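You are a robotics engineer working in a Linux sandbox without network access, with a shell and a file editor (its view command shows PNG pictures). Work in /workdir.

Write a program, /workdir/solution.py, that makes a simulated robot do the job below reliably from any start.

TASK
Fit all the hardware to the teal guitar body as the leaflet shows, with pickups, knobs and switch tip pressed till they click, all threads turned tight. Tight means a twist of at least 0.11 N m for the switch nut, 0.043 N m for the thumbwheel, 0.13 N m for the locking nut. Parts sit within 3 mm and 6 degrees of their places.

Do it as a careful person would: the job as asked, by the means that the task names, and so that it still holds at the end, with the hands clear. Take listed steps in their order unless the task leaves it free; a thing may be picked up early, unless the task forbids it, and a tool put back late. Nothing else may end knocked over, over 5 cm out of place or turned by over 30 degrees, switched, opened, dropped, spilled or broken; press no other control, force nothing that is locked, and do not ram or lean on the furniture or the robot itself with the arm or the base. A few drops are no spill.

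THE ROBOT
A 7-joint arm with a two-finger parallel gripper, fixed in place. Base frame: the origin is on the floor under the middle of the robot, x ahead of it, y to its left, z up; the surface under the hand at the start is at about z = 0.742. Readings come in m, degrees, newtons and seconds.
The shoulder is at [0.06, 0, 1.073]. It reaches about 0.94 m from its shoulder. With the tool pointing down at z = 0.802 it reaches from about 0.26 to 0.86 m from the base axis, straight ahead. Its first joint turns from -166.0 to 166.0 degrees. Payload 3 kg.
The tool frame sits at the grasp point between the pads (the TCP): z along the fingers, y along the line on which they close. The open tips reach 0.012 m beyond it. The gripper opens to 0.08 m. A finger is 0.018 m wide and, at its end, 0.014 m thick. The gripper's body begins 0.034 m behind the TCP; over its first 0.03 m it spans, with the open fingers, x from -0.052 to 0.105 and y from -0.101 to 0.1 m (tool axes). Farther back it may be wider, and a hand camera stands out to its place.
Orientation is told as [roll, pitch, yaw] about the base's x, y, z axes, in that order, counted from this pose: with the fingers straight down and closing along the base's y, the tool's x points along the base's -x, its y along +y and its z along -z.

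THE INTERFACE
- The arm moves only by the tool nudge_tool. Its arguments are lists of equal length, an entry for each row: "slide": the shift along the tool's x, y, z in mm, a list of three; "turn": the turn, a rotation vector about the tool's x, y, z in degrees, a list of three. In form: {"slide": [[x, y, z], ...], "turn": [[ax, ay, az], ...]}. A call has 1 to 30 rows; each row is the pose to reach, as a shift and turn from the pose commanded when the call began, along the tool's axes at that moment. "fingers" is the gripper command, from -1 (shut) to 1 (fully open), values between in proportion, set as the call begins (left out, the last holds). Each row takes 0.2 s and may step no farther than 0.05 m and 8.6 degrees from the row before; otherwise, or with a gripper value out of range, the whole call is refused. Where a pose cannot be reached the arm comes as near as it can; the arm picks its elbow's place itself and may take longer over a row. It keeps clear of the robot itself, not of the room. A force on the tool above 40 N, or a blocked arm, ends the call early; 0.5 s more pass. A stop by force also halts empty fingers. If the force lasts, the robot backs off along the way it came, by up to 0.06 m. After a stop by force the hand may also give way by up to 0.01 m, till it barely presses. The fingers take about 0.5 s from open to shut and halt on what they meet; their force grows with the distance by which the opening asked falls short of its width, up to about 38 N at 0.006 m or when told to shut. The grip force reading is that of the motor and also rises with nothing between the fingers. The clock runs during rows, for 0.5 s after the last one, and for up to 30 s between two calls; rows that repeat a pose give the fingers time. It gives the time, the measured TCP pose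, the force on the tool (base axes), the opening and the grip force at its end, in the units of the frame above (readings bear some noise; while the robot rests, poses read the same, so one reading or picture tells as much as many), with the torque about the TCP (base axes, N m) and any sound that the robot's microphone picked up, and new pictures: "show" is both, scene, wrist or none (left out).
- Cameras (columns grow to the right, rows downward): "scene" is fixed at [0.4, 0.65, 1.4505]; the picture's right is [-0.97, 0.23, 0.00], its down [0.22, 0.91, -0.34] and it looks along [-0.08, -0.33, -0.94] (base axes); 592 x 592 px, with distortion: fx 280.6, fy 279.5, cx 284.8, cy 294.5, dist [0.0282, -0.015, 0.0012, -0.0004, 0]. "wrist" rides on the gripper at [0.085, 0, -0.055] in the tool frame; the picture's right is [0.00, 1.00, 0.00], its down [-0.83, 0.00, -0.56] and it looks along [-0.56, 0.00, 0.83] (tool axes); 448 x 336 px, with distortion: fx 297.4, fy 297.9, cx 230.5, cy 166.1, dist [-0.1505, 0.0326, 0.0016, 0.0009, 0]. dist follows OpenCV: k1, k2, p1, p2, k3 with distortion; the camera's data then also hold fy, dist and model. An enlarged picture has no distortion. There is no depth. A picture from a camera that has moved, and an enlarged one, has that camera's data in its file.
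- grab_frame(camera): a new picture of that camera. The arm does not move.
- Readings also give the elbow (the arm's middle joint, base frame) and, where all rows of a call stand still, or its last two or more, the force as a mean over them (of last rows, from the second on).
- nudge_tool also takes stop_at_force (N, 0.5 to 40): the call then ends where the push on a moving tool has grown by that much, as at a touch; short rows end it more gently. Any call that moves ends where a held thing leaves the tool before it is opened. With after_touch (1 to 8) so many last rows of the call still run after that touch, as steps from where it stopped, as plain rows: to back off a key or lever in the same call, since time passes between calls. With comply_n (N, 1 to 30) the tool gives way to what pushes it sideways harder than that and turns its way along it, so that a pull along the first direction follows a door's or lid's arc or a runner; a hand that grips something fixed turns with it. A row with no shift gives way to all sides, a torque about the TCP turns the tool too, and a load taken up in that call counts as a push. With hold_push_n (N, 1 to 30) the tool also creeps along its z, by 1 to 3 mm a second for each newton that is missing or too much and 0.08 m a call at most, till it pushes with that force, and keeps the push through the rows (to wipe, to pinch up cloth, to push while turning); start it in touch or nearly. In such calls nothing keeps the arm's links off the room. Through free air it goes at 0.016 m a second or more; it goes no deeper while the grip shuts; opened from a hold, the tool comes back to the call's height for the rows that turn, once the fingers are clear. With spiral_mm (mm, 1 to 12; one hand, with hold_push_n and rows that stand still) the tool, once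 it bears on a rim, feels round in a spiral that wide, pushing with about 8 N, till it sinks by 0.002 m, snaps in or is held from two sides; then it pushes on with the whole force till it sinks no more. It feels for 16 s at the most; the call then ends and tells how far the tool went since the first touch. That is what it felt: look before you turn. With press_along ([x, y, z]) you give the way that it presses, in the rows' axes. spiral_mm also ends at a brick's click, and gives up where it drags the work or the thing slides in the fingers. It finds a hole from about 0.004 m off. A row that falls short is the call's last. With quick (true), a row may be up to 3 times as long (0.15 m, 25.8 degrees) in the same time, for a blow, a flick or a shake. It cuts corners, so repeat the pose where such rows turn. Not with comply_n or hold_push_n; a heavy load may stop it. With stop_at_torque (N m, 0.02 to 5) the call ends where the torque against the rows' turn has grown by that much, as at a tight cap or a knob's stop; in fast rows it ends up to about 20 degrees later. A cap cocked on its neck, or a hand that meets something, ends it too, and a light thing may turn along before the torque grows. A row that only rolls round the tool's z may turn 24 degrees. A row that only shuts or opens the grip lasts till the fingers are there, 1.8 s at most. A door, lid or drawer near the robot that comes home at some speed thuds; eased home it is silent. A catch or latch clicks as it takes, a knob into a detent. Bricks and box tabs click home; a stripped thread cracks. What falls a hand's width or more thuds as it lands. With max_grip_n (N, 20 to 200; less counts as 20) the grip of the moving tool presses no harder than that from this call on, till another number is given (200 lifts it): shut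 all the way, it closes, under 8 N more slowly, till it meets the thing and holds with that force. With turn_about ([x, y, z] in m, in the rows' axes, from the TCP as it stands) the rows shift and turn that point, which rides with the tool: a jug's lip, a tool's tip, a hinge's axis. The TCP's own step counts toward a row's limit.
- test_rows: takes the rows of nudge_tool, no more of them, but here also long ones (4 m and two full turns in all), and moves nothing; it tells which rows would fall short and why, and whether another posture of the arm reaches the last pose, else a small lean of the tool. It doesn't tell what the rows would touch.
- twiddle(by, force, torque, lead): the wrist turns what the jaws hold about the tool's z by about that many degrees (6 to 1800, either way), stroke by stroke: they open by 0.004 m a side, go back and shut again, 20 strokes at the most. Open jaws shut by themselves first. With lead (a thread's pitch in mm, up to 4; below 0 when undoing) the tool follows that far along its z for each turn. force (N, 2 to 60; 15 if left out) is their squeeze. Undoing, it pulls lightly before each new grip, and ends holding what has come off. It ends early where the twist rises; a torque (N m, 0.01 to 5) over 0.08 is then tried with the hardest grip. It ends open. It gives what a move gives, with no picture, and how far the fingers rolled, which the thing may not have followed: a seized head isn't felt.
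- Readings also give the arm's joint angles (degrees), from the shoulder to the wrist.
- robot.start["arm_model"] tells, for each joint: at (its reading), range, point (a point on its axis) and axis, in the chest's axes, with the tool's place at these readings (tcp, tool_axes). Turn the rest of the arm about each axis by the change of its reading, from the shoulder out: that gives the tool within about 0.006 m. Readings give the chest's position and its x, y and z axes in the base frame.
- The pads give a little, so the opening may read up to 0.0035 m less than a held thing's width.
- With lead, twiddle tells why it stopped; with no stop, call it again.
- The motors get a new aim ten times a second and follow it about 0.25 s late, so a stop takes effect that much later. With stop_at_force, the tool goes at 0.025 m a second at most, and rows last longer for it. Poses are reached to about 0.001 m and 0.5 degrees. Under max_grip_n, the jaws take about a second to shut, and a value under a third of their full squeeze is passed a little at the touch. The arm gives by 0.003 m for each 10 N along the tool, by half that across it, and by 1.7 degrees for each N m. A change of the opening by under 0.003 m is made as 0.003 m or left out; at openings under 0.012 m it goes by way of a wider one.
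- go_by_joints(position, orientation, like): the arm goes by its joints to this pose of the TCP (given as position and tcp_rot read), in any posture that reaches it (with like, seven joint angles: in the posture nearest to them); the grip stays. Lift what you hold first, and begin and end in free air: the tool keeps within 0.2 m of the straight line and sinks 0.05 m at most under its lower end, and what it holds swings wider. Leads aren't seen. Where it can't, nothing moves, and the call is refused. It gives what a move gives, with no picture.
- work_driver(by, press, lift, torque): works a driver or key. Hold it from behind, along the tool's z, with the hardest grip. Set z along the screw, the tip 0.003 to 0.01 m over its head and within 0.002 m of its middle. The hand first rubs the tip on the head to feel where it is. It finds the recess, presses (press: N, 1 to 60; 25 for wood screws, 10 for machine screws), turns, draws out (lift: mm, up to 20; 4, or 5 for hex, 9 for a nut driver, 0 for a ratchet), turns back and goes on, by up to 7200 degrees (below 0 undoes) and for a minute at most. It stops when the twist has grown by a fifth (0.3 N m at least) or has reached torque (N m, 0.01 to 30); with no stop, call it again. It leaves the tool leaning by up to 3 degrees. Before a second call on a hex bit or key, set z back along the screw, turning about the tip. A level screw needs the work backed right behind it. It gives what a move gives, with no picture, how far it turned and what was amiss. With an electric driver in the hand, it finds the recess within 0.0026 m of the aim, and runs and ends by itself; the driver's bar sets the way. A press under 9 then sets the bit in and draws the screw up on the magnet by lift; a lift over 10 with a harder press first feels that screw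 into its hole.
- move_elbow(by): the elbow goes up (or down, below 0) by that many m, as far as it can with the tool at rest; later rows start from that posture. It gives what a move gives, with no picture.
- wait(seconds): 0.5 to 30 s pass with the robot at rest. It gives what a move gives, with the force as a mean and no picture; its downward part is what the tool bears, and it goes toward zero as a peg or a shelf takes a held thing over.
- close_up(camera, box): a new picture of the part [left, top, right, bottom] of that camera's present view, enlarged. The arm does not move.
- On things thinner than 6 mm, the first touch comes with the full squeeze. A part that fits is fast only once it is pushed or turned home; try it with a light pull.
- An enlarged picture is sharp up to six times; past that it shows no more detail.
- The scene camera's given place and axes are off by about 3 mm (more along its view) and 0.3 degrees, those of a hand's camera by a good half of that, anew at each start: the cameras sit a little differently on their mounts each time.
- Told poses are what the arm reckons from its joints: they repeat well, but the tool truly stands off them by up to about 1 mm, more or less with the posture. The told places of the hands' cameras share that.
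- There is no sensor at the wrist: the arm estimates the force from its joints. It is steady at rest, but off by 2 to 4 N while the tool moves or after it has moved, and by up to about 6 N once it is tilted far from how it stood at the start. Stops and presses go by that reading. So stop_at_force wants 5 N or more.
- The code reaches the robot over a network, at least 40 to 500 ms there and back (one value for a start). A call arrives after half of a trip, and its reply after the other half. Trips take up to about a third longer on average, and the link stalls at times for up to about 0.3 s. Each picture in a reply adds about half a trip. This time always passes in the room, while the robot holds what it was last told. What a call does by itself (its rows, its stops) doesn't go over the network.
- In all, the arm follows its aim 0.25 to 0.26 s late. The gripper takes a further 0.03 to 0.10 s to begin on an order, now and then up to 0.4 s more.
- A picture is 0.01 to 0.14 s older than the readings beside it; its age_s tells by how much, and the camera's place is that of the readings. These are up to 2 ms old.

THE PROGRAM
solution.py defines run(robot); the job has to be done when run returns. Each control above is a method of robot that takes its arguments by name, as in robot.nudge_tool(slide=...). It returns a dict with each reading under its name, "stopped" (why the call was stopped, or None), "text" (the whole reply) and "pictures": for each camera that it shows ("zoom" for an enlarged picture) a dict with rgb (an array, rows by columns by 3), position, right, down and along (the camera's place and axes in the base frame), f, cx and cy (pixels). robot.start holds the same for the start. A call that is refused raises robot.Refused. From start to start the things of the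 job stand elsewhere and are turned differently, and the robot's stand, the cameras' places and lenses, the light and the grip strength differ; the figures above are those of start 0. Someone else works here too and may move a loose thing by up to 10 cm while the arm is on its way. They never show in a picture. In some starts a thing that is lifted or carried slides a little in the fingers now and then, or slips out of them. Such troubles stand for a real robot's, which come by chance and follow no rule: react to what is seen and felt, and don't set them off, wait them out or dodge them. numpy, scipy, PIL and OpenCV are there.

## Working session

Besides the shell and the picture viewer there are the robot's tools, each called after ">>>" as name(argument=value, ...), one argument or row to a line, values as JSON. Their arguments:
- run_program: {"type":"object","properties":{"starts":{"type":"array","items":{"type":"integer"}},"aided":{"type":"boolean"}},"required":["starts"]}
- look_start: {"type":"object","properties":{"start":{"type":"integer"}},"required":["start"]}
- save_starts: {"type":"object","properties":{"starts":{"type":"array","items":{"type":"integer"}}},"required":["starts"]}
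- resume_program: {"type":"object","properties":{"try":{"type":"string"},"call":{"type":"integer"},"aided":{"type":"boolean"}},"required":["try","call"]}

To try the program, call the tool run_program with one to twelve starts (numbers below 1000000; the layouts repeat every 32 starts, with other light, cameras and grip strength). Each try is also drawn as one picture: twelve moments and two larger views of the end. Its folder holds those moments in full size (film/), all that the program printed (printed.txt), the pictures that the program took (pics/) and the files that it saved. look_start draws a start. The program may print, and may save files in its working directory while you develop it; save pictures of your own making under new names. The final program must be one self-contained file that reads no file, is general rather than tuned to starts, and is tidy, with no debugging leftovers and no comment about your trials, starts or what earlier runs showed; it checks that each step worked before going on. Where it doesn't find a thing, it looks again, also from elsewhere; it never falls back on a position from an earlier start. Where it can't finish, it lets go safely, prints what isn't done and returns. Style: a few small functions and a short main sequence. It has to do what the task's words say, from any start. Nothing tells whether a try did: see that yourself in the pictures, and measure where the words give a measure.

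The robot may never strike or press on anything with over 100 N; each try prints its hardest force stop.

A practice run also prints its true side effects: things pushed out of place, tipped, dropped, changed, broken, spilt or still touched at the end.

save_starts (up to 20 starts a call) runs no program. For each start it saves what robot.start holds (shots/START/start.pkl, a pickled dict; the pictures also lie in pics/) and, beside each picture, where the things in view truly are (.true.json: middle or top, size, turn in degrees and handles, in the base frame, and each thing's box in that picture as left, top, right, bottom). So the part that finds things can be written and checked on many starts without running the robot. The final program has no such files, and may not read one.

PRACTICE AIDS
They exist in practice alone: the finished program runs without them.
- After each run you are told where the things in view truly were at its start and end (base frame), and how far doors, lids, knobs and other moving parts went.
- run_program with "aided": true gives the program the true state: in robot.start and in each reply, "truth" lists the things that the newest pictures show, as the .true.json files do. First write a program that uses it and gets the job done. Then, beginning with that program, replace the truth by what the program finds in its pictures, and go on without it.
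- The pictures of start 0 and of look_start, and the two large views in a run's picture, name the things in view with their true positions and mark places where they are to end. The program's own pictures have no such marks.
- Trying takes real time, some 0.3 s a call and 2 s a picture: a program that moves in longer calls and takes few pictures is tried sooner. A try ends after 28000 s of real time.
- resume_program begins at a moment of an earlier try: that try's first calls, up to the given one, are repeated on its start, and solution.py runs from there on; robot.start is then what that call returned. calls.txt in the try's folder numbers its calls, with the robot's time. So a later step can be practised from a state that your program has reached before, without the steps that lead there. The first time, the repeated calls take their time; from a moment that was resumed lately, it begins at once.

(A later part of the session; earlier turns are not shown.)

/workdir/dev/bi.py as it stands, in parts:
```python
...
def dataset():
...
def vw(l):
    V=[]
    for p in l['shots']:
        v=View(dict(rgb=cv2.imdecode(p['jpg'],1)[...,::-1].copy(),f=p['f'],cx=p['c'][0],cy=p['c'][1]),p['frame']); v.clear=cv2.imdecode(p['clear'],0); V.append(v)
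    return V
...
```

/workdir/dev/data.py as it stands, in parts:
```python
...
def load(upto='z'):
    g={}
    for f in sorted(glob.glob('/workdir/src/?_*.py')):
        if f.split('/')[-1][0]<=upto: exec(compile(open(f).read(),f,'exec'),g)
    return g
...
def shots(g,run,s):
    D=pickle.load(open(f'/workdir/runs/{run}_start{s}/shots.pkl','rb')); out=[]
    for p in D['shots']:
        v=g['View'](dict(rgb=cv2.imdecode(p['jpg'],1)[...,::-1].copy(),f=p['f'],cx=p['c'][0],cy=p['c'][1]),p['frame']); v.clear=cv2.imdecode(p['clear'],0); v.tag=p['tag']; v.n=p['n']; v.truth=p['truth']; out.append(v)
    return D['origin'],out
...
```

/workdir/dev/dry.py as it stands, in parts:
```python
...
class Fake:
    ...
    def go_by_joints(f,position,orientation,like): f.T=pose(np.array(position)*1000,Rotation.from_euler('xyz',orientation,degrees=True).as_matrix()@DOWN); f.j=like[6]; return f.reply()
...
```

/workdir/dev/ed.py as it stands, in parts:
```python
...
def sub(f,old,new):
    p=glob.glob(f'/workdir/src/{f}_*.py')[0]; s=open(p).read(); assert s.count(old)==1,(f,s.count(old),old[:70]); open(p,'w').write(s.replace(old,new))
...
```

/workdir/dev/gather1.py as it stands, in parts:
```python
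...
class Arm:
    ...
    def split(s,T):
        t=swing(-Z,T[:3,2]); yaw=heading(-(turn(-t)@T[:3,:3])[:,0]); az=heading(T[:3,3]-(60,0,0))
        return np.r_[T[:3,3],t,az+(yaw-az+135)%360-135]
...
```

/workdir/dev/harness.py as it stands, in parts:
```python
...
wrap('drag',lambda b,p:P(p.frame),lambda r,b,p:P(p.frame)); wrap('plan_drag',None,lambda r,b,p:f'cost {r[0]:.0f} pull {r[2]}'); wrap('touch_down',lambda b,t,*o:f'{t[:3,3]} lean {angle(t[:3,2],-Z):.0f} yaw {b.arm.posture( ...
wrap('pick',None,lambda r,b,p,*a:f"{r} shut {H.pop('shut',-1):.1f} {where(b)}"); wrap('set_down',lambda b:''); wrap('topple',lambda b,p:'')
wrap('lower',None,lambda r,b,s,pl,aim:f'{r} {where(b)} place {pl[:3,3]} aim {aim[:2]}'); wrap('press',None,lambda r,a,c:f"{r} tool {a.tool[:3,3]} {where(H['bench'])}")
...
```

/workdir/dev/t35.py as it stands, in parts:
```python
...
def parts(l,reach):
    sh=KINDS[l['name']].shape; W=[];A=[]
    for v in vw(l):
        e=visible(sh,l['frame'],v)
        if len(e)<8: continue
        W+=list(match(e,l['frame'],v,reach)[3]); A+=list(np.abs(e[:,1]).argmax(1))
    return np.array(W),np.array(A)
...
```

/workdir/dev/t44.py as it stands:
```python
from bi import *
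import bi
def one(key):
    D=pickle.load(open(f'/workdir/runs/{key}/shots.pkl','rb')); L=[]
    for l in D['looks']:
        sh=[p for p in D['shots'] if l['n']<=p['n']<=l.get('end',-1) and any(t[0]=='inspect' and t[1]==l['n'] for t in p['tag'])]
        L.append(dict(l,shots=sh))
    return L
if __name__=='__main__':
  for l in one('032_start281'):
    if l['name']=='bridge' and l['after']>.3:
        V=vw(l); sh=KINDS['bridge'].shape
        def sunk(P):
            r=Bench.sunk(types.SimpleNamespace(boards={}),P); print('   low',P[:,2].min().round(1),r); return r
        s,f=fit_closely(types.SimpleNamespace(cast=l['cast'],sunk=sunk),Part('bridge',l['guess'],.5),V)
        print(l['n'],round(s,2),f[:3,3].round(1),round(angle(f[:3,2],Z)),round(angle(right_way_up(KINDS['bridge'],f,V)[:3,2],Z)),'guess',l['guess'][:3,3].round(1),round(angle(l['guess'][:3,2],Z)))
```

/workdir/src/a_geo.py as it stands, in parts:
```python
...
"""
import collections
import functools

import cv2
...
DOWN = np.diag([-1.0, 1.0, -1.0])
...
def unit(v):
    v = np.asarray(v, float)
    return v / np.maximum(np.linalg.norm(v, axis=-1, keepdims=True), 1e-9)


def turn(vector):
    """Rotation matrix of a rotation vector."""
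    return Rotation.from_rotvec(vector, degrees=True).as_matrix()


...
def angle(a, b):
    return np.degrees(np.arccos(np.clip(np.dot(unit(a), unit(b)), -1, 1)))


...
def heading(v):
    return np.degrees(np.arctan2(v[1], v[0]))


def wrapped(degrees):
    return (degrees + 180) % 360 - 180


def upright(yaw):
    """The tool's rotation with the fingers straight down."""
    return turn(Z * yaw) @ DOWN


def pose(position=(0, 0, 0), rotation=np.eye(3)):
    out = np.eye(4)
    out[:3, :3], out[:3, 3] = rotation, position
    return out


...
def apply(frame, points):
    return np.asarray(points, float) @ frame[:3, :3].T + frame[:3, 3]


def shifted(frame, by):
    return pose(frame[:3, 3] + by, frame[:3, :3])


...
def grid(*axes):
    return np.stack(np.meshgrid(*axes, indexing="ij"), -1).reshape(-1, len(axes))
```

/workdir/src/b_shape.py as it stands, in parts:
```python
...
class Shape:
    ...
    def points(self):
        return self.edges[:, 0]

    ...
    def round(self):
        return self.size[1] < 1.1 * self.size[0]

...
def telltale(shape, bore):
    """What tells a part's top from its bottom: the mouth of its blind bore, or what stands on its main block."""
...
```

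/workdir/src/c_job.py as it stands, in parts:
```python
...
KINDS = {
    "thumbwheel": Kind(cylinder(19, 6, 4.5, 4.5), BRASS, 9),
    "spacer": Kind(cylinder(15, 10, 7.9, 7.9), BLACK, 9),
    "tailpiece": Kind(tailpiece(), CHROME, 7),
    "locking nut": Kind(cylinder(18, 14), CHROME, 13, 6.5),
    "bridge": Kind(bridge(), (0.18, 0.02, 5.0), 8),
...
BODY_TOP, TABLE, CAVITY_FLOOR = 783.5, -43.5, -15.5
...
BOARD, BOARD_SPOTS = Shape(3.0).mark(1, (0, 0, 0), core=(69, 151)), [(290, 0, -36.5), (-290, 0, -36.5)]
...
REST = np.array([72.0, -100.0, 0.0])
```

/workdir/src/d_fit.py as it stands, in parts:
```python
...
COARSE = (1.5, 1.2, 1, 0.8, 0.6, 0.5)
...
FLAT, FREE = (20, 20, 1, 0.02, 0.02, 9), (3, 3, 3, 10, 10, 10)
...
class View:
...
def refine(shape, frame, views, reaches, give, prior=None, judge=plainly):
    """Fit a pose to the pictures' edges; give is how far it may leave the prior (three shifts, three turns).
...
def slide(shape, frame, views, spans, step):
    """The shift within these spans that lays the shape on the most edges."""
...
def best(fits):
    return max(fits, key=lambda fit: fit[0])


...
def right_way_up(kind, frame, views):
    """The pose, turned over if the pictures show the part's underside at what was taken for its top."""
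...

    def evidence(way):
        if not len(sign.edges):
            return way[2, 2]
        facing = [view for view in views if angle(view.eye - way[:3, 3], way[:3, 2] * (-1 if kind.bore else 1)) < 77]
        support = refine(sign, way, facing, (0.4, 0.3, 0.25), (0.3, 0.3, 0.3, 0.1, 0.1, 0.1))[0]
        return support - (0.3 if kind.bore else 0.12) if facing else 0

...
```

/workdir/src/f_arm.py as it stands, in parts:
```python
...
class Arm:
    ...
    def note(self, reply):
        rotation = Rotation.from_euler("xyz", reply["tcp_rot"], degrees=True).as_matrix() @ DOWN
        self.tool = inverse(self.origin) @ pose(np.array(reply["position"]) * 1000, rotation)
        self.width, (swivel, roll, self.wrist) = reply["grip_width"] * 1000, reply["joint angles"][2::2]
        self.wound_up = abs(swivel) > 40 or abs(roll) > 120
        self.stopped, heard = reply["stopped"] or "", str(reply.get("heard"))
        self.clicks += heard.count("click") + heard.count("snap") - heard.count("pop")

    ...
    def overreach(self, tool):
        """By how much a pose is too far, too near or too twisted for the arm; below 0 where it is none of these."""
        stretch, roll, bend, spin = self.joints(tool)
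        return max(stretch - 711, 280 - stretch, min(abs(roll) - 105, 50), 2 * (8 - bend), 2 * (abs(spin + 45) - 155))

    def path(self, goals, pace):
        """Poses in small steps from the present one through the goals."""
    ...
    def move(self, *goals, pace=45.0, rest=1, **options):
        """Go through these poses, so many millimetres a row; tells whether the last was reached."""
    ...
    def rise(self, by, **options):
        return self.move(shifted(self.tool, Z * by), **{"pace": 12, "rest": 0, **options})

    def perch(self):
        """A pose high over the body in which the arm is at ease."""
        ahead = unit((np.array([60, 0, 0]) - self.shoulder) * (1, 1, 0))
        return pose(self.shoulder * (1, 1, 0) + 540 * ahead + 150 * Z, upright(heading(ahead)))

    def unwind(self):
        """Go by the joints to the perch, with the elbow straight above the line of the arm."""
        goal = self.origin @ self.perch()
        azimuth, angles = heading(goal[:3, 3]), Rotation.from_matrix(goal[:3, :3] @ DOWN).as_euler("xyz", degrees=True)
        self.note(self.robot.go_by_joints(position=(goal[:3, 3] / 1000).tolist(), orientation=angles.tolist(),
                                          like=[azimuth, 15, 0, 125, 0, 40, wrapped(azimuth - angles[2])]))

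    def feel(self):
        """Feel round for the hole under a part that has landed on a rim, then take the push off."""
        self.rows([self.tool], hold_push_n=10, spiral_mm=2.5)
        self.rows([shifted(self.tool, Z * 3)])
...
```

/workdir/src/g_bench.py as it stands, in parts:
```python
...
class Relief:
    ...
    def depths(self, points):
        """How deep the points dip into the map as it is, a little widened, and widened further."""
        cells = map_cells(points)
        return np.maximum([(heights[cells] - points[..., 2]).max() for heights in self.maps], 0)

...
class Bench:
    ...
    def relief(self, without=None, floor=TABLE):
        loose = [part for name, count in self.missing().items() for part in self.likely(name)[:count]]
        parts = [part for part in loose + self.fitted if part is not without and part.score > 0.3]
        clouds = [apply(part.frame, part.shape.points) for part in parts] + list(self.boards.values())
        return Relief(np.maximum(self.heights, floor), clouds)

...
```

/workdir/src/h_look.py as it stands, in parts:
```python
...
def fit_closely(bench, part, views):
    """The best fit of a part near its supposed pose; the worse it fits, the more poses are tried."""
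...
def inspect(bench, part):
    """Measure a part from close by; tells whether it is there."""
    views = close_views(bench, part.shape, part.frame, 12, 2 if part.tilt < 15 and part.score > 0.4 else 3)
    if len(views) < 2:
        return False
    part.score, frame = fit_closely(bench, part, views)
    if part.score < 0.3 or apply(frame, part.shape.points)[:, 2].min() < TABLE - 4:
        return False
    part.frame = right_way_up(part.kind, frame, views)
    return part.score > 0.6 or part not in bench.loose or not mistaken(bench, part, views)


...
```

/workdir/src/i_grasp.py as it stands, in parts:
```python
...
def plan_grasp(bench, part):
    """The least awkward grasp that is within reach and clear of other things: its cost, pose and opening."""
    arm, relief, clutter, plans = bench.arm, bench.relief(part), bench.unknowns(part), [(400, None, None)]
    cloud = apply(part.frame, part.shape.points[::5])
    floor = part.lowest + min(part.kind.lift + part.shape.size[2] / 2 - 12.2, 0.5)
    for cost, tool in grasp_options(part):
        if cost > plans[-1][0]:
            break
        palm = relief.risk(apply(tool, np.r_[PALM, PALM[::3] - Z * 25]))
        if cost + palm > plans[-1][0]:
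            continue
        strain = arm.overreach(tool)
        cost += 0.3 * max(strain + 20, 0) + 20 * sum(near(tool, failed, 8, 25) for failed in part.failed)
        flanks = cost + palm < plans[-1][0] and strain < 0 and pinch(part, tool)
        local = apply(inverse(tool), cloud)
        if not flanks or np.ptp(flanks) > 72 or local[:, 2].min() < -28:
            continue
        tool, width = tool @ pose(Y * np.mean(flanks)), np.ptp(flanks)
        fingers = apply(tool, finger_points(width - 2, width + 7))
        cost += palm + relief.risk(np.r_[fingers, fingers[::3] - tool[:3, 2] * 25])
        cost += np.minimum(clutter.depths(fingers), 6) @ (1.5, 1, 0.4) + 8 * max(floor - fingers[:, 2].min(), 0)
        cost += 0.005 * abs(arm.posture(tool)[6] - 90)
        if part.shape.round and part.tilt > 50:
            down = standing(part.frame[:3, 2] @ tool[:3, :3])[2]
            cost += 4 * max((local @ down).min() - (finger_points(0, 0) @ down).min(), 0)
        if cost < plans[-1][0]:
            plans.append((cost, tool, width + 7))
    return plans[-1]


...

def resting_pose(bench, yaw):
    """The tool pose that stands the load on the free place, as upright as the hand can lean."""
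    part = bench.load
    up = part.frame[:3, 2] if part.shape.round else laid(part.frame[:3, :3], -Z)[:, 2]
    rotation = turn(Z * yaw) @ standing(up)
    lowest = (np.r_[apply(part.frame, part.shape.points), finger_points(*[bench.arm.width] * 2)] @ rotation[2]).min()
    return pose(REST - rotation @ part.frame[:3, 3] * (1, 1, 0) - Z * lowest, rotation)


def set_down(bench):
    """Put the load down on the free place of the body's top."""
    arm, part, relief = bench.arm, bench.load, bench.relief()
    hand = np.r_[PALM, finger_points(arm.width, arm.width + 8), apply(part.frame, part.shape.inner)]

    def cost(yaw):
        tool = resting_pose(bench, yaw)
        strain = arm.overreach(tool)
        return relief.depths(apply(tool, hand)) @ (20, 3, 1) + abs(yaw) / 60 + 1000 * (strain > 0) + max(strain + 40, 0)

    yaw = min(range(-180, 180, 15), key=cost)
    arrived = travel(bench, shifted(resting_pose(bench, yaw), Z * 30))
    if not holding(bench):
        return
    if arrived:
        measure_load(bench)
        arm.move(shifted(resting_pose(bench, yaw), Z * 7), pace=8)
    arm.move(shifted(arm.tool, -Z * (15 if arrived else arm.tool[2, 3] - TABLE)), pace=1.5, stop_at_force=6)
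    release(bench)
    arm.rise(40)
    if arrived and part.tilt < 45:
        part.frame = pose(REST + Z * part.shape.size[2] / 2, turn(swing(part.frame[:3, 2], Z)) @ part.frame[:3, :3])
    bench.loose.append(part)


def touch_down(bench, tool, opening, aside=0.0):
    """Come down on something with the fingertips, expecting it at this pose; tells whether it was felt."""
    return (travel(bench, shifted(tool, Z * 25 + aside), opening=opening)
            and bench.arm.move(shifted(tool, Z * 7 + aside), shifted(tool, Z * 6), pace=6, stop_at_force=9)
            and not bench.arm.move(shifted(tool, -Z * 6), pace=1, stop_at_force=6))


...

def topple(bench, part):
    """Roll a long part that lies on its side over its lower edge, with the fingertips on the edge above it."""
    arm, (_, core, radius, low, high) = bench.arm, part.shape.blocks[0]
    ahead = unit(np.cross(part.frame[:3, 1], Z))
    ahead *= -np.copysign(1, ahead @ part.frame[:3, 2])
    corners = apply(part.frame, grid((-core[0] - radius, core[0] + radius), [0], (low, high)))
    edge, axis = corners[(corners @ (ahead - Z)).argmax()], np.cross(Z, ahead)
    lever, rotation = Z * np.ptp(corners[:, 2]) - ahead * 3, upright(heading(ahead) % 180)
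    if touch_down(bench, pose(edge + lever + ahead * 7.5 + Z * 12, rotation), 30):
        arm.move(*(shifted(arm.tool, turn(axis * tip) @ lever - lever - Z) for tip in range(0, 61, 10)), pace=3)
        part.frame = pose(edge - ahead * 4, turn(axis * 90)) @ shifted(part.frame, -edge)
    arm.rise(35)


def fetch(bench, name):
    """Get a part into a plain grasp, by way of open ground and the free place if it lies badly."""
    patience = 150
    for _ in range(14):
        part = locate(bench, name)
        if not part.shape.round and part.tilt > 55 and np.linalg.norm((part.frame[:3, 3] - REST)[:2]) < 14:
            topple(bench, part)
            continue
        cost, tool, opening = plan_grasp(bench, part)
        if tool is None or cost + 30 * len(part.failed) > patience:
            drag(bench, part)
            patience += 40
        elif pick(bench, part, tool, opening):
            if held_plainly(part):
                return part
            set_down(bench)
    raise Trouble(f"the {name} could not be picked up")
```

```bash
cd /workdir/dev; cat > t46.py <<'E'
from bi import *
import t44
L=dataset()
for f in sorted(glob.glob('/workdir/runs/032_start*/shots.pkl')):
    key=f.split('/')[3]; fn=f'/tmp/long_{key}.pkl'
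    if not os.path.exists(fn):
        pickle.dump([dict(l,key=key,true=None) for l in t44.one(key) if not KINDS[l['name']].shape.round and l.get('ok')],open(fn,'wb'))
    L+=pickle.load(open(fn,'rb'))
out=[]
for l in L:
    k=KINDS[l['name']]
    if k.shape.round or not l['ok'] or 'ring' in l['name']: continue
    t=angle(l['frame'][:3,2],Z)
    V=vw(l); sign,middle=telltale(k.shape,0),sum(k.shape.blocks[0][3:])/2; r=[]
    if t<50 and len(out)%1==0 and np.random.rand()>.25: continue
    for way in (l['frame'],l['frame']@pose(2*Z*middle,DOWN)):
        A=[angle(v.eye-way[:3,3],way[:3,2]) for v in V]; s=[]
        for lim in (77,110):
            F=[v for v,a in zip(V,A) if a<lim]; s.append(round(refine(sign,way,F,(.4,.3,.25),(.3,.3,.3,.1,.1,.1))[0],2) if F else None)
        r.append((round(min(A)),*s))
    out.append((l['name'],t>50,l['key'],l['n'],round(t),round(l['after'],2),l['frame'][:3,3].round(),r))
for o in sorted(out,key=lambda o:o[:4]):
    if o[1]: print(*o)
for n in ('bridge','tailpiece','bridge pickup','neck pickup'):
    a=[o[-1][0][1] or 0 for o in out if o[0]==n and not o[1]]; print(n,len(a),np.sort(a)[:8],np.median(a))
E
time python3 t46.py | cut -c1-150
```

```text
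bridge True 019_start30 7 90 0.44 [  74. -100.    6.] [(67, 0.61, 0.61), (63, 0.07, 0.05)]
bridge True 020_start22 542 101 0.31 [ 93. 150. -45.] [(89, None, 0.01), (84, None, 0.02)]
bridge True 020_start44 418 121 0.32 [ 384. -106.  -42.] [(89, None, 0.41), (27, 0.0, 0.0)]
bridge True 020_start44 431 93 0.3 [376. -83. -37.] [(57, 0.34, 0.37), (58, 0.0, 0.0)]
bridge True 020_start44 497 90 0.53 [280. 120. -29.] [(59, 0.82, 0.62), (60, 0.09, 0.05)]
bridge True 020_start44 516 91 0.57 [ 73. -98.   6.] [(58, 0.71, 0.58), (90, None, 0.05)]
bridge True 020_start62 965 89 0.44 [379. 156. -37.] [(70, 0.58, 0.44), (66, 0.07, 0.07)]
bridge True 020_start62 984 89 0.51 [ 72. -99.   7.] [(61, 0.76, 0.64), (63, 0.09, 0.09)]
bridge True 020_start62 997 91 0.56 [  73. -111.    6.] [(90, None, 0.43), (76, 0.0, 0.0)]
bridge True 023_start108 727 87 0.4 [285. 118. -28.] [(55, 0.73, 0.51), (62, 0.14, 0.09)]
bridge True 023_start108 760 88 0.39 [285. 118. -28.] [(56, 0.73, 0.49), (62, 0.13, 0.08)]
bridge True 023_start108 784 91 0.44 [ 73. -99.   8.] [(58, 0.76, 0.57), (62, 0.09, 0.06)]
bridge True 023_start126 402 89 0.41 [380. 155. -38.] [(70, 0.65, 0.52), (66, 0.07, 0.07)]
bridge True 023_start126 420 89 0.46 [  73. -103.    6.] [(60, 0.77, 0.62), (65, 0.09, 0.09)]
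bridge True 023_start126 433 90 0.48 [  73. -116.    5.] [(89, None, 0.41), (84, None, 0.01)]
bridge True 023_start126 450 89 0.46 [  74. -100.    6.] [(62, 0.77, 0.63), (65, 0.08, 0.08)]
bridge True 023_start126 463 90 0.46 [  74. -105.    6.] [(92, None, 0.47), (75, 0.06, 0.04)]
bridge True 023_start126 476 90 0.36 [  74. -116.    6.] [(82, None, 0.54), (84, None, 0.02)]
bridge True 023_start126 491 90 0.45 [  73. -100.    6.] [(63, 0.66, 0.66), (63, 0.06, 0.03)]
bridge True 023_start97 387 90 0.49 [ 382. -106.  -38.] [(59, 0.54, 0.54), (57, 0.31, 0.16)]
bridge True 023_start97 409 90 0.47 [ 72. -99.   6.] [(61, 0.75, 0.75), (58, 0.15, 0.08)]
bridge True 032_start257 433 90 0.48 [ 380. -108.  -37.] [(57, 0.52, 0.52), (58, 0.28, 0.14)]
bridge True 032_start257 459 84 0.37 [  72. -100.    6.] [(53, 0.76, 0.41), (88, None, 0.03)]
bridge True 032_start257 475 90 0.48 [  71. -114.    7.] [(57, 0.78, 0.62), (64, 0.07, 0.04)]
bridge True 032_start257 495 83 0.35 [ 74. -95.   7.] [(52, 0.23, 0.1), (88, None, 0.43)]
bridge True 032_start257 509 150 0.59 [  74. -104.    6.] [(131, None, None), (9, 0.0, 0.0)]
bridge True 032_start257 521 150 0.53 [  74. -105.    6.] [(128, None, None), (17, 0.04, 0.04)]
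bridge True 032_start257 536 150 0.54 [  74. -105.    6.] [(127, None, None), (17, 0.06, 0.06)]
bridge True 032_start257 548 150 0.52 [  74. -105.    6.] [(127, None, None), (16, 0.06, 0.06)]
bridge True 032_start257 563 149 0.55 [  74. -105.    6.] [(132, None, None), (9, 0.0, 0.0)]
bridge True 032_start257 577 149 0.55 [  74. -105.    6.] [(132, None, None), (9, 0.0, 0.0)]
bridge True 032_start257 589 149 0.54 [  74. -105.    6.] [(131, None, None), (9, 0.0, 0.0)]
bridge True 032_start257 603 149 0.55 [  74. -106.    6.] [(132, None, None), (9, 0.0, 0.0)]
bridge True 032_start257 615 149 0.54 [  74. -106.    6.] [(131, None, None), (9, 0.0, 0.0)]
bridge True 032_start257 627 149 0.55 [  74. -106.    6.] [(132, None, None), (9, 0.0, 0.0)]
bridge True 032_start268 430 87 0.39 [286. 118. -28.] [(55, 0.72, 0.51), (61, 0.04, 0.03)]
bridge True 032_start268 454 91 0.46 [ 73. -98.   8.] [(58, 0.75, 0.57), (62, 0.14, 0.09)]
bridge pickup True 022_start11 809 95 0.64 [-366.    0.  -18.] [(65, 0.4, 0.4), (53, 0.0, 0.13)]
bridge pickup True 022_start11 828 90 0.68 [  72. -100.   17.] [(62, 0.35, 0.35), (62, 0.0, 0.0)]
neck pickup True 020_start17 1986 162 0.48 [-313.  168.  -27.] [(129, None, None), (25, 0.0, 0.0)]
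neck pickup True 020_start17 2004 172 0.66 [ 74. -97.  28.] [(141, None, None), (27, 0.0, 0.0)]
neck pickup True 020_start17 2043 172 0.54 [  74. -100.   28.] [(140, None, None), (30, 0.0, 0.0)]
neck pickup True 020_start17 2054 171 0.48 [  74. -102.   28.] [(145, None, None), (31, 0.01, 0.01)]
neck pickup True 020_start17 2065 171 0.49 [  74. -101.   28.] [(146, None, None), (31, 0.0, 0.0)]
neck pickup True 020_start62 1139 90 0.46 [ 64. -69.  15.] [(58, 0.4, 0.4), (57, 0.0, 0.06)]
neck pickup True 020_start62 1161 90 0.5 [  72. -100.   15.] [(62, 0.35, 0.35), (62, 0.0, 0.0)]
neck pickup True 020_start62 1172 90 0.49 [  72. -102.   15.] [(64, 0.27, 0.27), (82, None, 0.41)]
neck pickup True 020_start62 1181 90 0.47 [  72. -101.   15.] [(64, 0.25, 0.25), (82, None, 0.5)]
neck pickup True 020_start62 1190 90 0.49 [  72. -103.   15.] [(64, 0.29, 0.29), (82, None, 0.35)]
neck pickup True 020_start62 1199 90 0.48 [  72. -103.   15.] [(64, 0.26, 0.26), (82, None, 0.42)]
neck pickup True 020_start62 1208 88 0.43 [  72. -105.   14.] [(62, 0.3, 0.3), (84, None, 0.83)]
neck pickup True 022_start54 578 90 0.51 [-306.  189.  -28.] [(56, 0.28, 0.34), (58, 0.01, 0.01)]
neck pickup True 022_start54 599 90 0.56 [  71. -100.   16.] [(57, 0.3, 0.3), (90, None, 0.0)]
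neck pickup True 026_start230 522 90 0.45 [ 26. -58.  16.] [(85, None, 0.83), (57, 0.0, 0.43)]
neck pickup True 026_start230 540 90 0.4 [  71. -101.   15.] [(57, 0.37, 0.37), (90, None, 0.0)]
bridge 43 [0.36 0.37 0.37 0.37 0.39 0.4  0.42 0.42] 0.48
tailpiece 37 [0.23 0.23 0.24 0.3  0.3  0.3  0.32 0.33] 0.37
bridge pickup 45 [0.43 0.52 0.52 0.53 0.53 0.55 0.55 0.55] 0.58
neck pickup 58 [0.28 0.35 0.36 0.37 0.37 0.37 0.38 0.38] 0.44
real	0m10.751s
user	0m10.026s
sys	0m0.350s
```

```bash
cd /workdir/dev; n=$(grep -n "==== bridge" ../runs/032_start281/log.txt | head -1 | cut -d: -f1); sed -n "$n,+32p" ../runs/032_start281/log.txt | cut -c1-230; grep -n "REFUSED" -B8 -A3 ../runs/032_start281/log.txt | cut -c1-250; cat > t47.py <<'E'
from bi import *
import sys
run,s=sys.argv[1],int(sys.argv[2])
origin,V=shots(g,run,s); S={}
for v in V:
    t=[t for t in v.tag if t[0]=='survey']
    if t: S.setdefault(t[0][1:],[]).append(v)
for k,vs in S.items():
    centre=np.array(k[1].split(']')[0].strip('[').split(),float); centre=np.clip(centre,(-560,-150),(560,200))
    for spot in BOARD_SPOTS:
        if np.abs(spot[:2]-centre).max()<100:
            guesses=[slide(BOARD,pose(spot,turn(Z*yaw)),vs,(60,90,0),4.0) for yaw in range(-12,13,3)]
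            support,frame=best(refine(BOARD,guess,vs,(4,3,2)+COARSE,FLAT) for guess in guesses)
            print(k,round(support,2),frame[:3,3],round(heading(frame[:3,0]),1))
E
python3 t47.py 032 281 | head -12
```

```text
   815  388  assemble ==== bridge (66, 37, 0)
   821  392   measure_seat -> (66, 37, 0) off [ 1.6 -1.7  0.7] yaw 0.0 [0.53]
   826  396   measure_seat -> (66, -37, 0) off [ 1.2 -1.6  0.5] yaw -0.0 [0.54]
   838  401   inspect -> bridge True score 0.42 [0.64, 0.6, 0.58, 0.54, 0.58, 0.0] [305.4 215.8 -37.4] tilt 1 yaw 158 [no truth]
   838  401   plan_grasp -> cost 205 lean 25 yaw 95 open 27 [-22.  -12.5  17.2] axis [ 8.5 24.1  0. ] depths [ 3.3  3.3 11.9] reach -25
   838  401   drag [305.4 215.8 -37.4] tilt 1 yaw 158
   838  401    plan_drag -> cost 72 pull [ -0. -70.   0.]
   838  401    touch_down [303.4 168.4 -17.7] lean 8 yaw 170 depths [0. 0. 0.] reach -15
   863  405     stop touch at [304.  169.3 -17.2]
   865  406    touch_down -> True
   872  409   drag -> [305.2 145.3 -37.4] tilt 1 yaw 158
   877  413   inspect -> bridge False score 0.35 [0.07, 0.56, 0.55, 0.56, 0.59, 0.52] [305.2 145.3 -37.4] tilt 1 yaw 158 [no truth]
   877  413   survey [305. 145.] ('bridge',)
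   896  433   survey -> cpu 122 clutter 19992 volume knob 0.61 [297  21 -27] 2; bridge 0.50 [306 185 -37] 2; bridge pickup 0.24 [162 138 -31] 90; neck pickup 0.23 [230 107 -29] 98; washer 0.21 [374  10 -26] 62; spacer 0.20 [199 14
   918  438   inspect -> bridge False score 0.42 [0.67, 0.63, 0.66, 0.6, 0.66, 0.6] [305.8 185.5 -36.7] tilt 2 yaw 156 [no truth]
   918  438   survey [306. 185.] ('bridge',)
   936  459   survey -> cpu 134 clutter 20891 bridge 0.47 [306 185 -37] 4; bridge pickup 0.24 [162 138 -31] 90; neck pickup 0.21 [230 107 -28] 94; spacer 0.20 [199 144 -41] 100; washer 0.20 [374  40 -25] 61; neck pickup 0.20 [171 
   961  465   inspect -> bridge False score 0.43 [0.68, 0.64, 0.67, 0.62, 0.67, 0.62] [305.8 185.3 -37. ] tilt 4 yaw 156 [no truth]
   961  465   survey [306. 185.] ('bridge',)
   970  468    unwind [69.8, 14.4, -48.8, 128.5, 16.1, 42.6, -11.3] [16.8, 9.5, 4.6, 128.4, -1.2, 42.1, 1.0]
   986  489   survey -> cpu 146 clutter 20858 bridge 0.48 [306 186 -37] 4; bridge pickup 0.29 [190 109 -29] 88; washer 0.25 [373  40 -26] 62; switch nut 0.25 [200 319 -39] 63; washer 0.23 [374  87 -26] 62; spacer 0.20 [199 144 -41
  1010  495   inspect -> bridge False score 0.15 [0.13, 0.21, 0.24, 0.18, 0.25, 0.16] [424.2 320.4 -39.4] tilt 2 yaw 90 [no truth]
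  1031  504   inspect -> bridge False score 0.15 [0.17, 0.22, 0.28, 0.22, 0.34, 0.24] [-317.1  149.3  -40.9] tilt 99 yaw -90 [no truth]
  1031  504   survey [320 -55] ('bridge',)
  1044  507    unwind [12.6, 9.6, 8.9, 128.3, -2.7, 42.4, 1.8] [12.6, 9.7, 8.8, 128.3, -2.7, 42.2, 1.8]
  1061  529   survey -> cpu 167 clutter 20936 tone knob 0.69 [297 -48 -27] 1; tone knob 0.69 [ 294 -128  -27] 0; volume knob 0.60 [297  12 -27] 1; volume knob 0.39 [ 340 -175  -36] 1; thumbwheel 0.30 [ 339 -172  -27] 9; washer 0.2
  1061  529   survey [320 165] ('bridge',)
  1090  549   survey -> cpu 176 clutter 20618 volume knob 0.60 [297  12 -27] 1; bridge 0.51 [306 186 -37] 2; bridge pickup 0.29 [190 109 -29] 88; switch nut 0.25 [200 319 -39] 63; bridge 0.22 [427 320 -38] 119; spacer 0.20 [199 14
  1090  549   survey [-320  165] ('bridge',)
  1115  559    unwind [4.8, 9.9, 16.5, 128.5, -3.8, 42.2, 2.6] [15.6, 9.6, 5.7, 128.4, -1.0, 42.1, 0.6]
  1128  575   survey -> cpu 184 clutter 20741 bridge pickup 0.72 [-332  264  -30] 1; neck pickup 0.50 [-391  143  -30] 1; switch tip 0.49 [-294   59  -29] 88; washer 0.28 [-324   14  -10] 90; neck pickup 0.20 [-255  141  -29] 95; 
  1128  575   survey [-320  -55] ('bridge',)
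  1151  595   survey -> cpu 198 clutter 20795 small ring 0.80 [-291  -79  -26] 0; large ring 0.79 [-291  -11  -26] 0; washer 0.78 [-337 -130  -26] 0; switch nut 0.59 [-285 -130  -25] 1; switch tip 0.50 [-294   59  -29] 92; neck pi
234-  1654  905   measure_load -> [ 0.  -0.  10.1] axis [ 1.3 -7.7  0. ] was [ 0.2 -0.  10.1] w 31.1 [0.41, 0.16, 0.23, 0.15, 0.14] [no truth]
235-  1659  908   lower -> True w 31.1 part at [-128.4  -88.3    4.5] tilt 0 yaw -36 place [-128.6  -88.6   -0.6] aim [0. 0.]
236-  1667  914   inspect -> washer True score 0.50 [0.63, 0.41, 0.5, 0.25, 0.12, 0.19] [-128.7  -88.5    1.7] tilt 0 yaw 5 [no truth]
237-  1667  914   finish -> True
238-  1667  914  assemble -> cpu 273 real 2071
239-  1667  914  assemble ==== switch nut (-128.8, -88, 0)
240-  1676  918   inspect -> switch nut True score 0.50 [0.65, 0.55, 0.52, 0.11, 0.07, 0.09] [-285.3 -130.9  -25.5] tilt 0 yaw -64 [no truth]
241-  1676  918   plan_grasp -> cost 32 lean 8 yaw 127 open 26 [-3.   0.  10.2] axis [-0. -8.  0.] depths [0. 0. 0.] reach -16
242:  1683  921   REFUSED go_by_joints it found no way there; nothing moved
243-  1687  923  unwind [-49.5, 31.9, 73.6, 125.8, -40.2, 52.2, 27.5] [15.3, 9.6, 6.1, 128.3, -1.4, 42.3, 0.9]
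(11, '[320 -55] ()') 0.61 [289.81  -0.98 -36.69] -0.0
(72, '[-320  -55] ()') 0.64 [-290.93    1.16  -36.23] -0.0
(504, "[320 -55] ('bridge',)") 0.64 [288.99  -9.53 -36.69] 0.2
(575, "[-320  -55] ('bridge',)") 0.64 [-290.92    1.19  -36.13] -0.0
```

```bash
cd /workdir/dev; cat ed.py; head -30 ../src/a_geo.py; sed -n 143,153p ../src/b_shape.py; cat > p60.py <<'E'
from ed import *
sub('a','import collections\n','import collections\nimport contextlib\n')
sub('f','''        goal = self.origin @ self.perch()
        azimuth, angles = heading(goal[:3, 3]), Rotation.from_matrix(goal[:3, :3] @ DOWN).as_euler("xyz", degrees=True)
        self.note(self.robot.go_by_joints(position=(goal[:3, 3] / 1000).tolist(), orientation=angles.tolist(),
                                          like=[azimuth, 15, 0, 125, 0, 40, wrapped(azimuth - angles[2])]))
''','''        goal = self.origin @ self.perch()
        azimuth, angles = heading(goal[:3, 3]), Rotation.from_matrix(goal[:3, :3] @ DOWN).as_euler("xyz", degrees=True)
        joints = [azimuth, 15, 0, 125, 0, 40, wrapped(azimuth - angles[2])]
        for spot in goal[:3, 3] + np.outer((0, 30, 60), Z):
            with contextlib.suppress(self.robot.Refused):
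                return self.note(self.robot.go_by_joints(position=(spot / 1000).tolist(), orientation=angles.tolist(),
                                                         like=joints))
''')
sub('h','''    part.score, frame = fit_closely(bench, part, views)
    if part.score < 0.3 or apply(frame, part.shape.points)[:, 2].min() < TABLE - 4:
        return False
    part.frame = right_way_up(part.kind, frame, views)
''','''    part.score, frame = fit_closely(bench, part, views)
    frame = right_way_up(part.kind, frame, views)
    if part.score < 0.3 or apply(frame, part.shape.points)[:, 2].min() < TABLE - 4:
        return False
    part.frame = frame
''')
sub('d','''    def evidence(way):
        if not len(sign.edges):
            return way[2, 2]
        facing = [view for view in views if angle(view.eye - way[:3, 3], way[:3, 2] * (-1 if kind.bore else 1)) < 77]
''','''    def evidence(way):
        if not len(sign.edges):
            return way[2, 2]
        side, scope = way[:3, 2] * (-1 if kind.bore else 1), 110 if np.ptp(sign.points[:, 2]) > 3 else 77
        facing = [view for view in views if angle(view.eye - way[:3, 3], side) < scope]
''')
sub('i','''def resting_pose(bench, yaw):''','''def rolling_way(shape, frame):
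    """The level direction in which a long part that is not upright has to be rolled; zero for other parts."""
    across = unit(np.cross(frame[:3, 1], Z))
    return -across * np.copysign(not shape.round and angle(frame[:3, 2], Z) > 55, across @ frame[:3, 2])


def resting_pose(bench, yaw):''')
sub('i','''    """Put the load down on the free place of the body's top."""''','''    """Put the load down on the free place of the body's top, so that any rolling of it leads away from the robot."""''')
sub('i','''        strain = arm.overreach(tool)
        return relief.depths(apply(tool, hand)) @ (20, 3, 1) + abs(yaw) / 60 + 1000 * (strain > 0) + max(strain + 40, 0)
''','''        strain, rolling = arm.overreach(tool), rolling_way(part.shape, tool @ part.frame)
        return (relief.depths(apply(tool, hand)) @ (20, 3, 1) + abs(yaw) / 60 - 40 * rolling[1]
                + 1000 * (strain > 0) + max(strain + 40, 0))
''')
s=open('/workdir/src/i_grasp.py').read()
a,b=s.index('def topple'),s.index('def fetch')
s=s[:a]+'''def topple(bench, part, ahead):
    """Roll a long part over its lower edge, with the slanted fingertips on the edge above that one."""
    arm, (_, core, radius, low, high) = bench.arm, part.shape.blocks[0]
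    corners = apply(part.frame, grid((-core[0] - radius, core[0] + radius), [0], (low, high)))
    edge, brow = (corners[(corners @ (ahead + way)).argmax()] for way in (-Z, Z))
    lever, axis = brow - edge, np.cross(Z, ahead)
    fall = angle(lever, ahead)
    slant = turn(axis * np.clip(fall - 60, 0, 20))
    if touch_down(bench, pose(brow + slant @ (ahead * 5 + Z * 12), slant @ upright(heading(ahead))), 30):
        arm.move(*(shifted(arm.tool, turn(axis * tip) @ lever - lever - Z) for tip in range(0, 61, 10)), pace=3)
        part.frame = pose(edge - ahead * 4, turn(axis * fall)) @ shifted(part.frame, -edge)
    arm.rise(35)


'''+s[b:]
open('/workdir/src/i_grasp.py','w').write(s)
sub('i','''        if not part.shape.round and part.tilt > 55 and np.linalg.norm((part.frame[:3, 3] - REST)[:2]) < 14:
            topple(bench, part)
''','''        rolling = rolling_way(part.shape, part.frame)
        if rolling[1] > 0.6 and np.linalg.norm((part.frame[:3, 3] - REST)[:2]) < 14:
            topple(bench, part, rolling)
''')
E
python3 p60.py; sed -i "s/wrap('topple',lambda b,p:'')/wrap('topple',lambda b,p,a:f'{a}')/" harness.py; cat build.py; python3 -c "
from bi import *
for n,k in KINDS.items():
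    s=telltale(k.shape,k.bore); print(n,len(s.edges) and np.ptp(s.points[:,2]))"
```

```text
import glob
def sub(f,old,new):
    p=glob.glob(f'/workdir/src/{f}_*.py')[0]; s=open(p).read(); assert s.count(old)==1,(f,s.count(old),old[:70]); open(p,'w').write(s.replace(old,new))
def between(f,a,b,new):
    p=glob.glob(f'/workdir/src/{f}_*.py')[0]; s=open(p).read(); i=s.index(a); j=s.index(b,i+1) if b else len(s); open(p,'w').write(s[:i]+new+s[j:])
"""Fits the hardware to the teal guitar body in the leaflet's order.

Parts are found by matching their shapes to the edges in hand-camera pictures. Lengths are in millimetres, angles
in degrees, and poses are 4x4 matrices in the body's frame: z up from its top, x to its tail, y to the leaflet.
"""
import collections
import functools

import cv2
import numpy as np
from scipy import ndimage
from scipy.spatial.transform import Rotation

X, Y, Z = np.eye(3)
DOWN = np.diag([-1.0, 1.0, -1.0])


class Trouble(Exception):
    """A step that could not be done."""


# ---------------------------------------------------------------- geometry

def unit(v):
    v = np.asarray(v, float)
    return v / np.maximum(np.linalg.norm(v, axis=-1, keepdims=True), 1e-9)


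def turn(vector):
    """Rotation matrix of a rotation vector."""
def pickup(width, length, pitch, middle=0.0):
    shape = slab(width, length, 5, middle - 13, middle + 13)
    for k in range(6):
        shape.mark(2.1, (0, (k - 2.5) * pitch, middle + 13.3))
    return shape


def ring(width, length, inner_width, inner_length):
    return slab(width, length, 3, -2.5, 2.5).mark(4, Z * 2.5, core=(inner_width / 2 - 4, inner_length / 2 - 4))


# build.py [plan]  plan: python dict start -> step indices (default: all); 'final' writes the bare program
import sys,glob
src=''.join(open(f).read() for f in sorted(glob.glob('/workdir/src/?_*.py')))
if sys.argv[1:2]!=['final']:
    plan={k:list(v) for k,v in (eval(sys.argv[1]) if len(sys.argv)>1 else {}).items()}
    src+=open('/workdir/dev/harness.py').read()+f'''
def SETUP(robot):
    plan={plan}; m=re.search(r'start(\\d+)',os.getcwd()); H['start']=int(m[1]) if m else -1
    keep=plan.get(H['start'],plan.get('*',list(range(19))))
    log('steps',keep); ALL=list(STEPS); done=[ALL[k] for k in keep]; inner=assemble
    def some(b,s):
        if not any(s is d for d in done): return
        try: inner(b,s)
        except Trouble:
            if holding(b): set_down(b)
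    globals()['assemble']=some
'''
    if len(sys.argv)>2: src+=open(sys.argv[2]).read()
open('/workdir/solution.py','w').write(src); compile(src,'s','exec'); print(len(src.splitlines()),'lines')
thumbwheel 0
spacer 0
tailpiece 6.4874368670764575
locking nut 0.0
bridge 3.6
bridge pickup 0.0
neck pickup 0.0
large ring 0
small ring 0
washer 0
switch nut 0
switch tip 0.0
volume knob 0.0
tone knob 0.0
```

```bash
cd /workdir/dev; python3 build.py "{257:[0,1,7],268:[0,1,7],126:[0,1,7],281:[0,1,7],11:[8],54:[9]}"
```

```text
1853 lines
```

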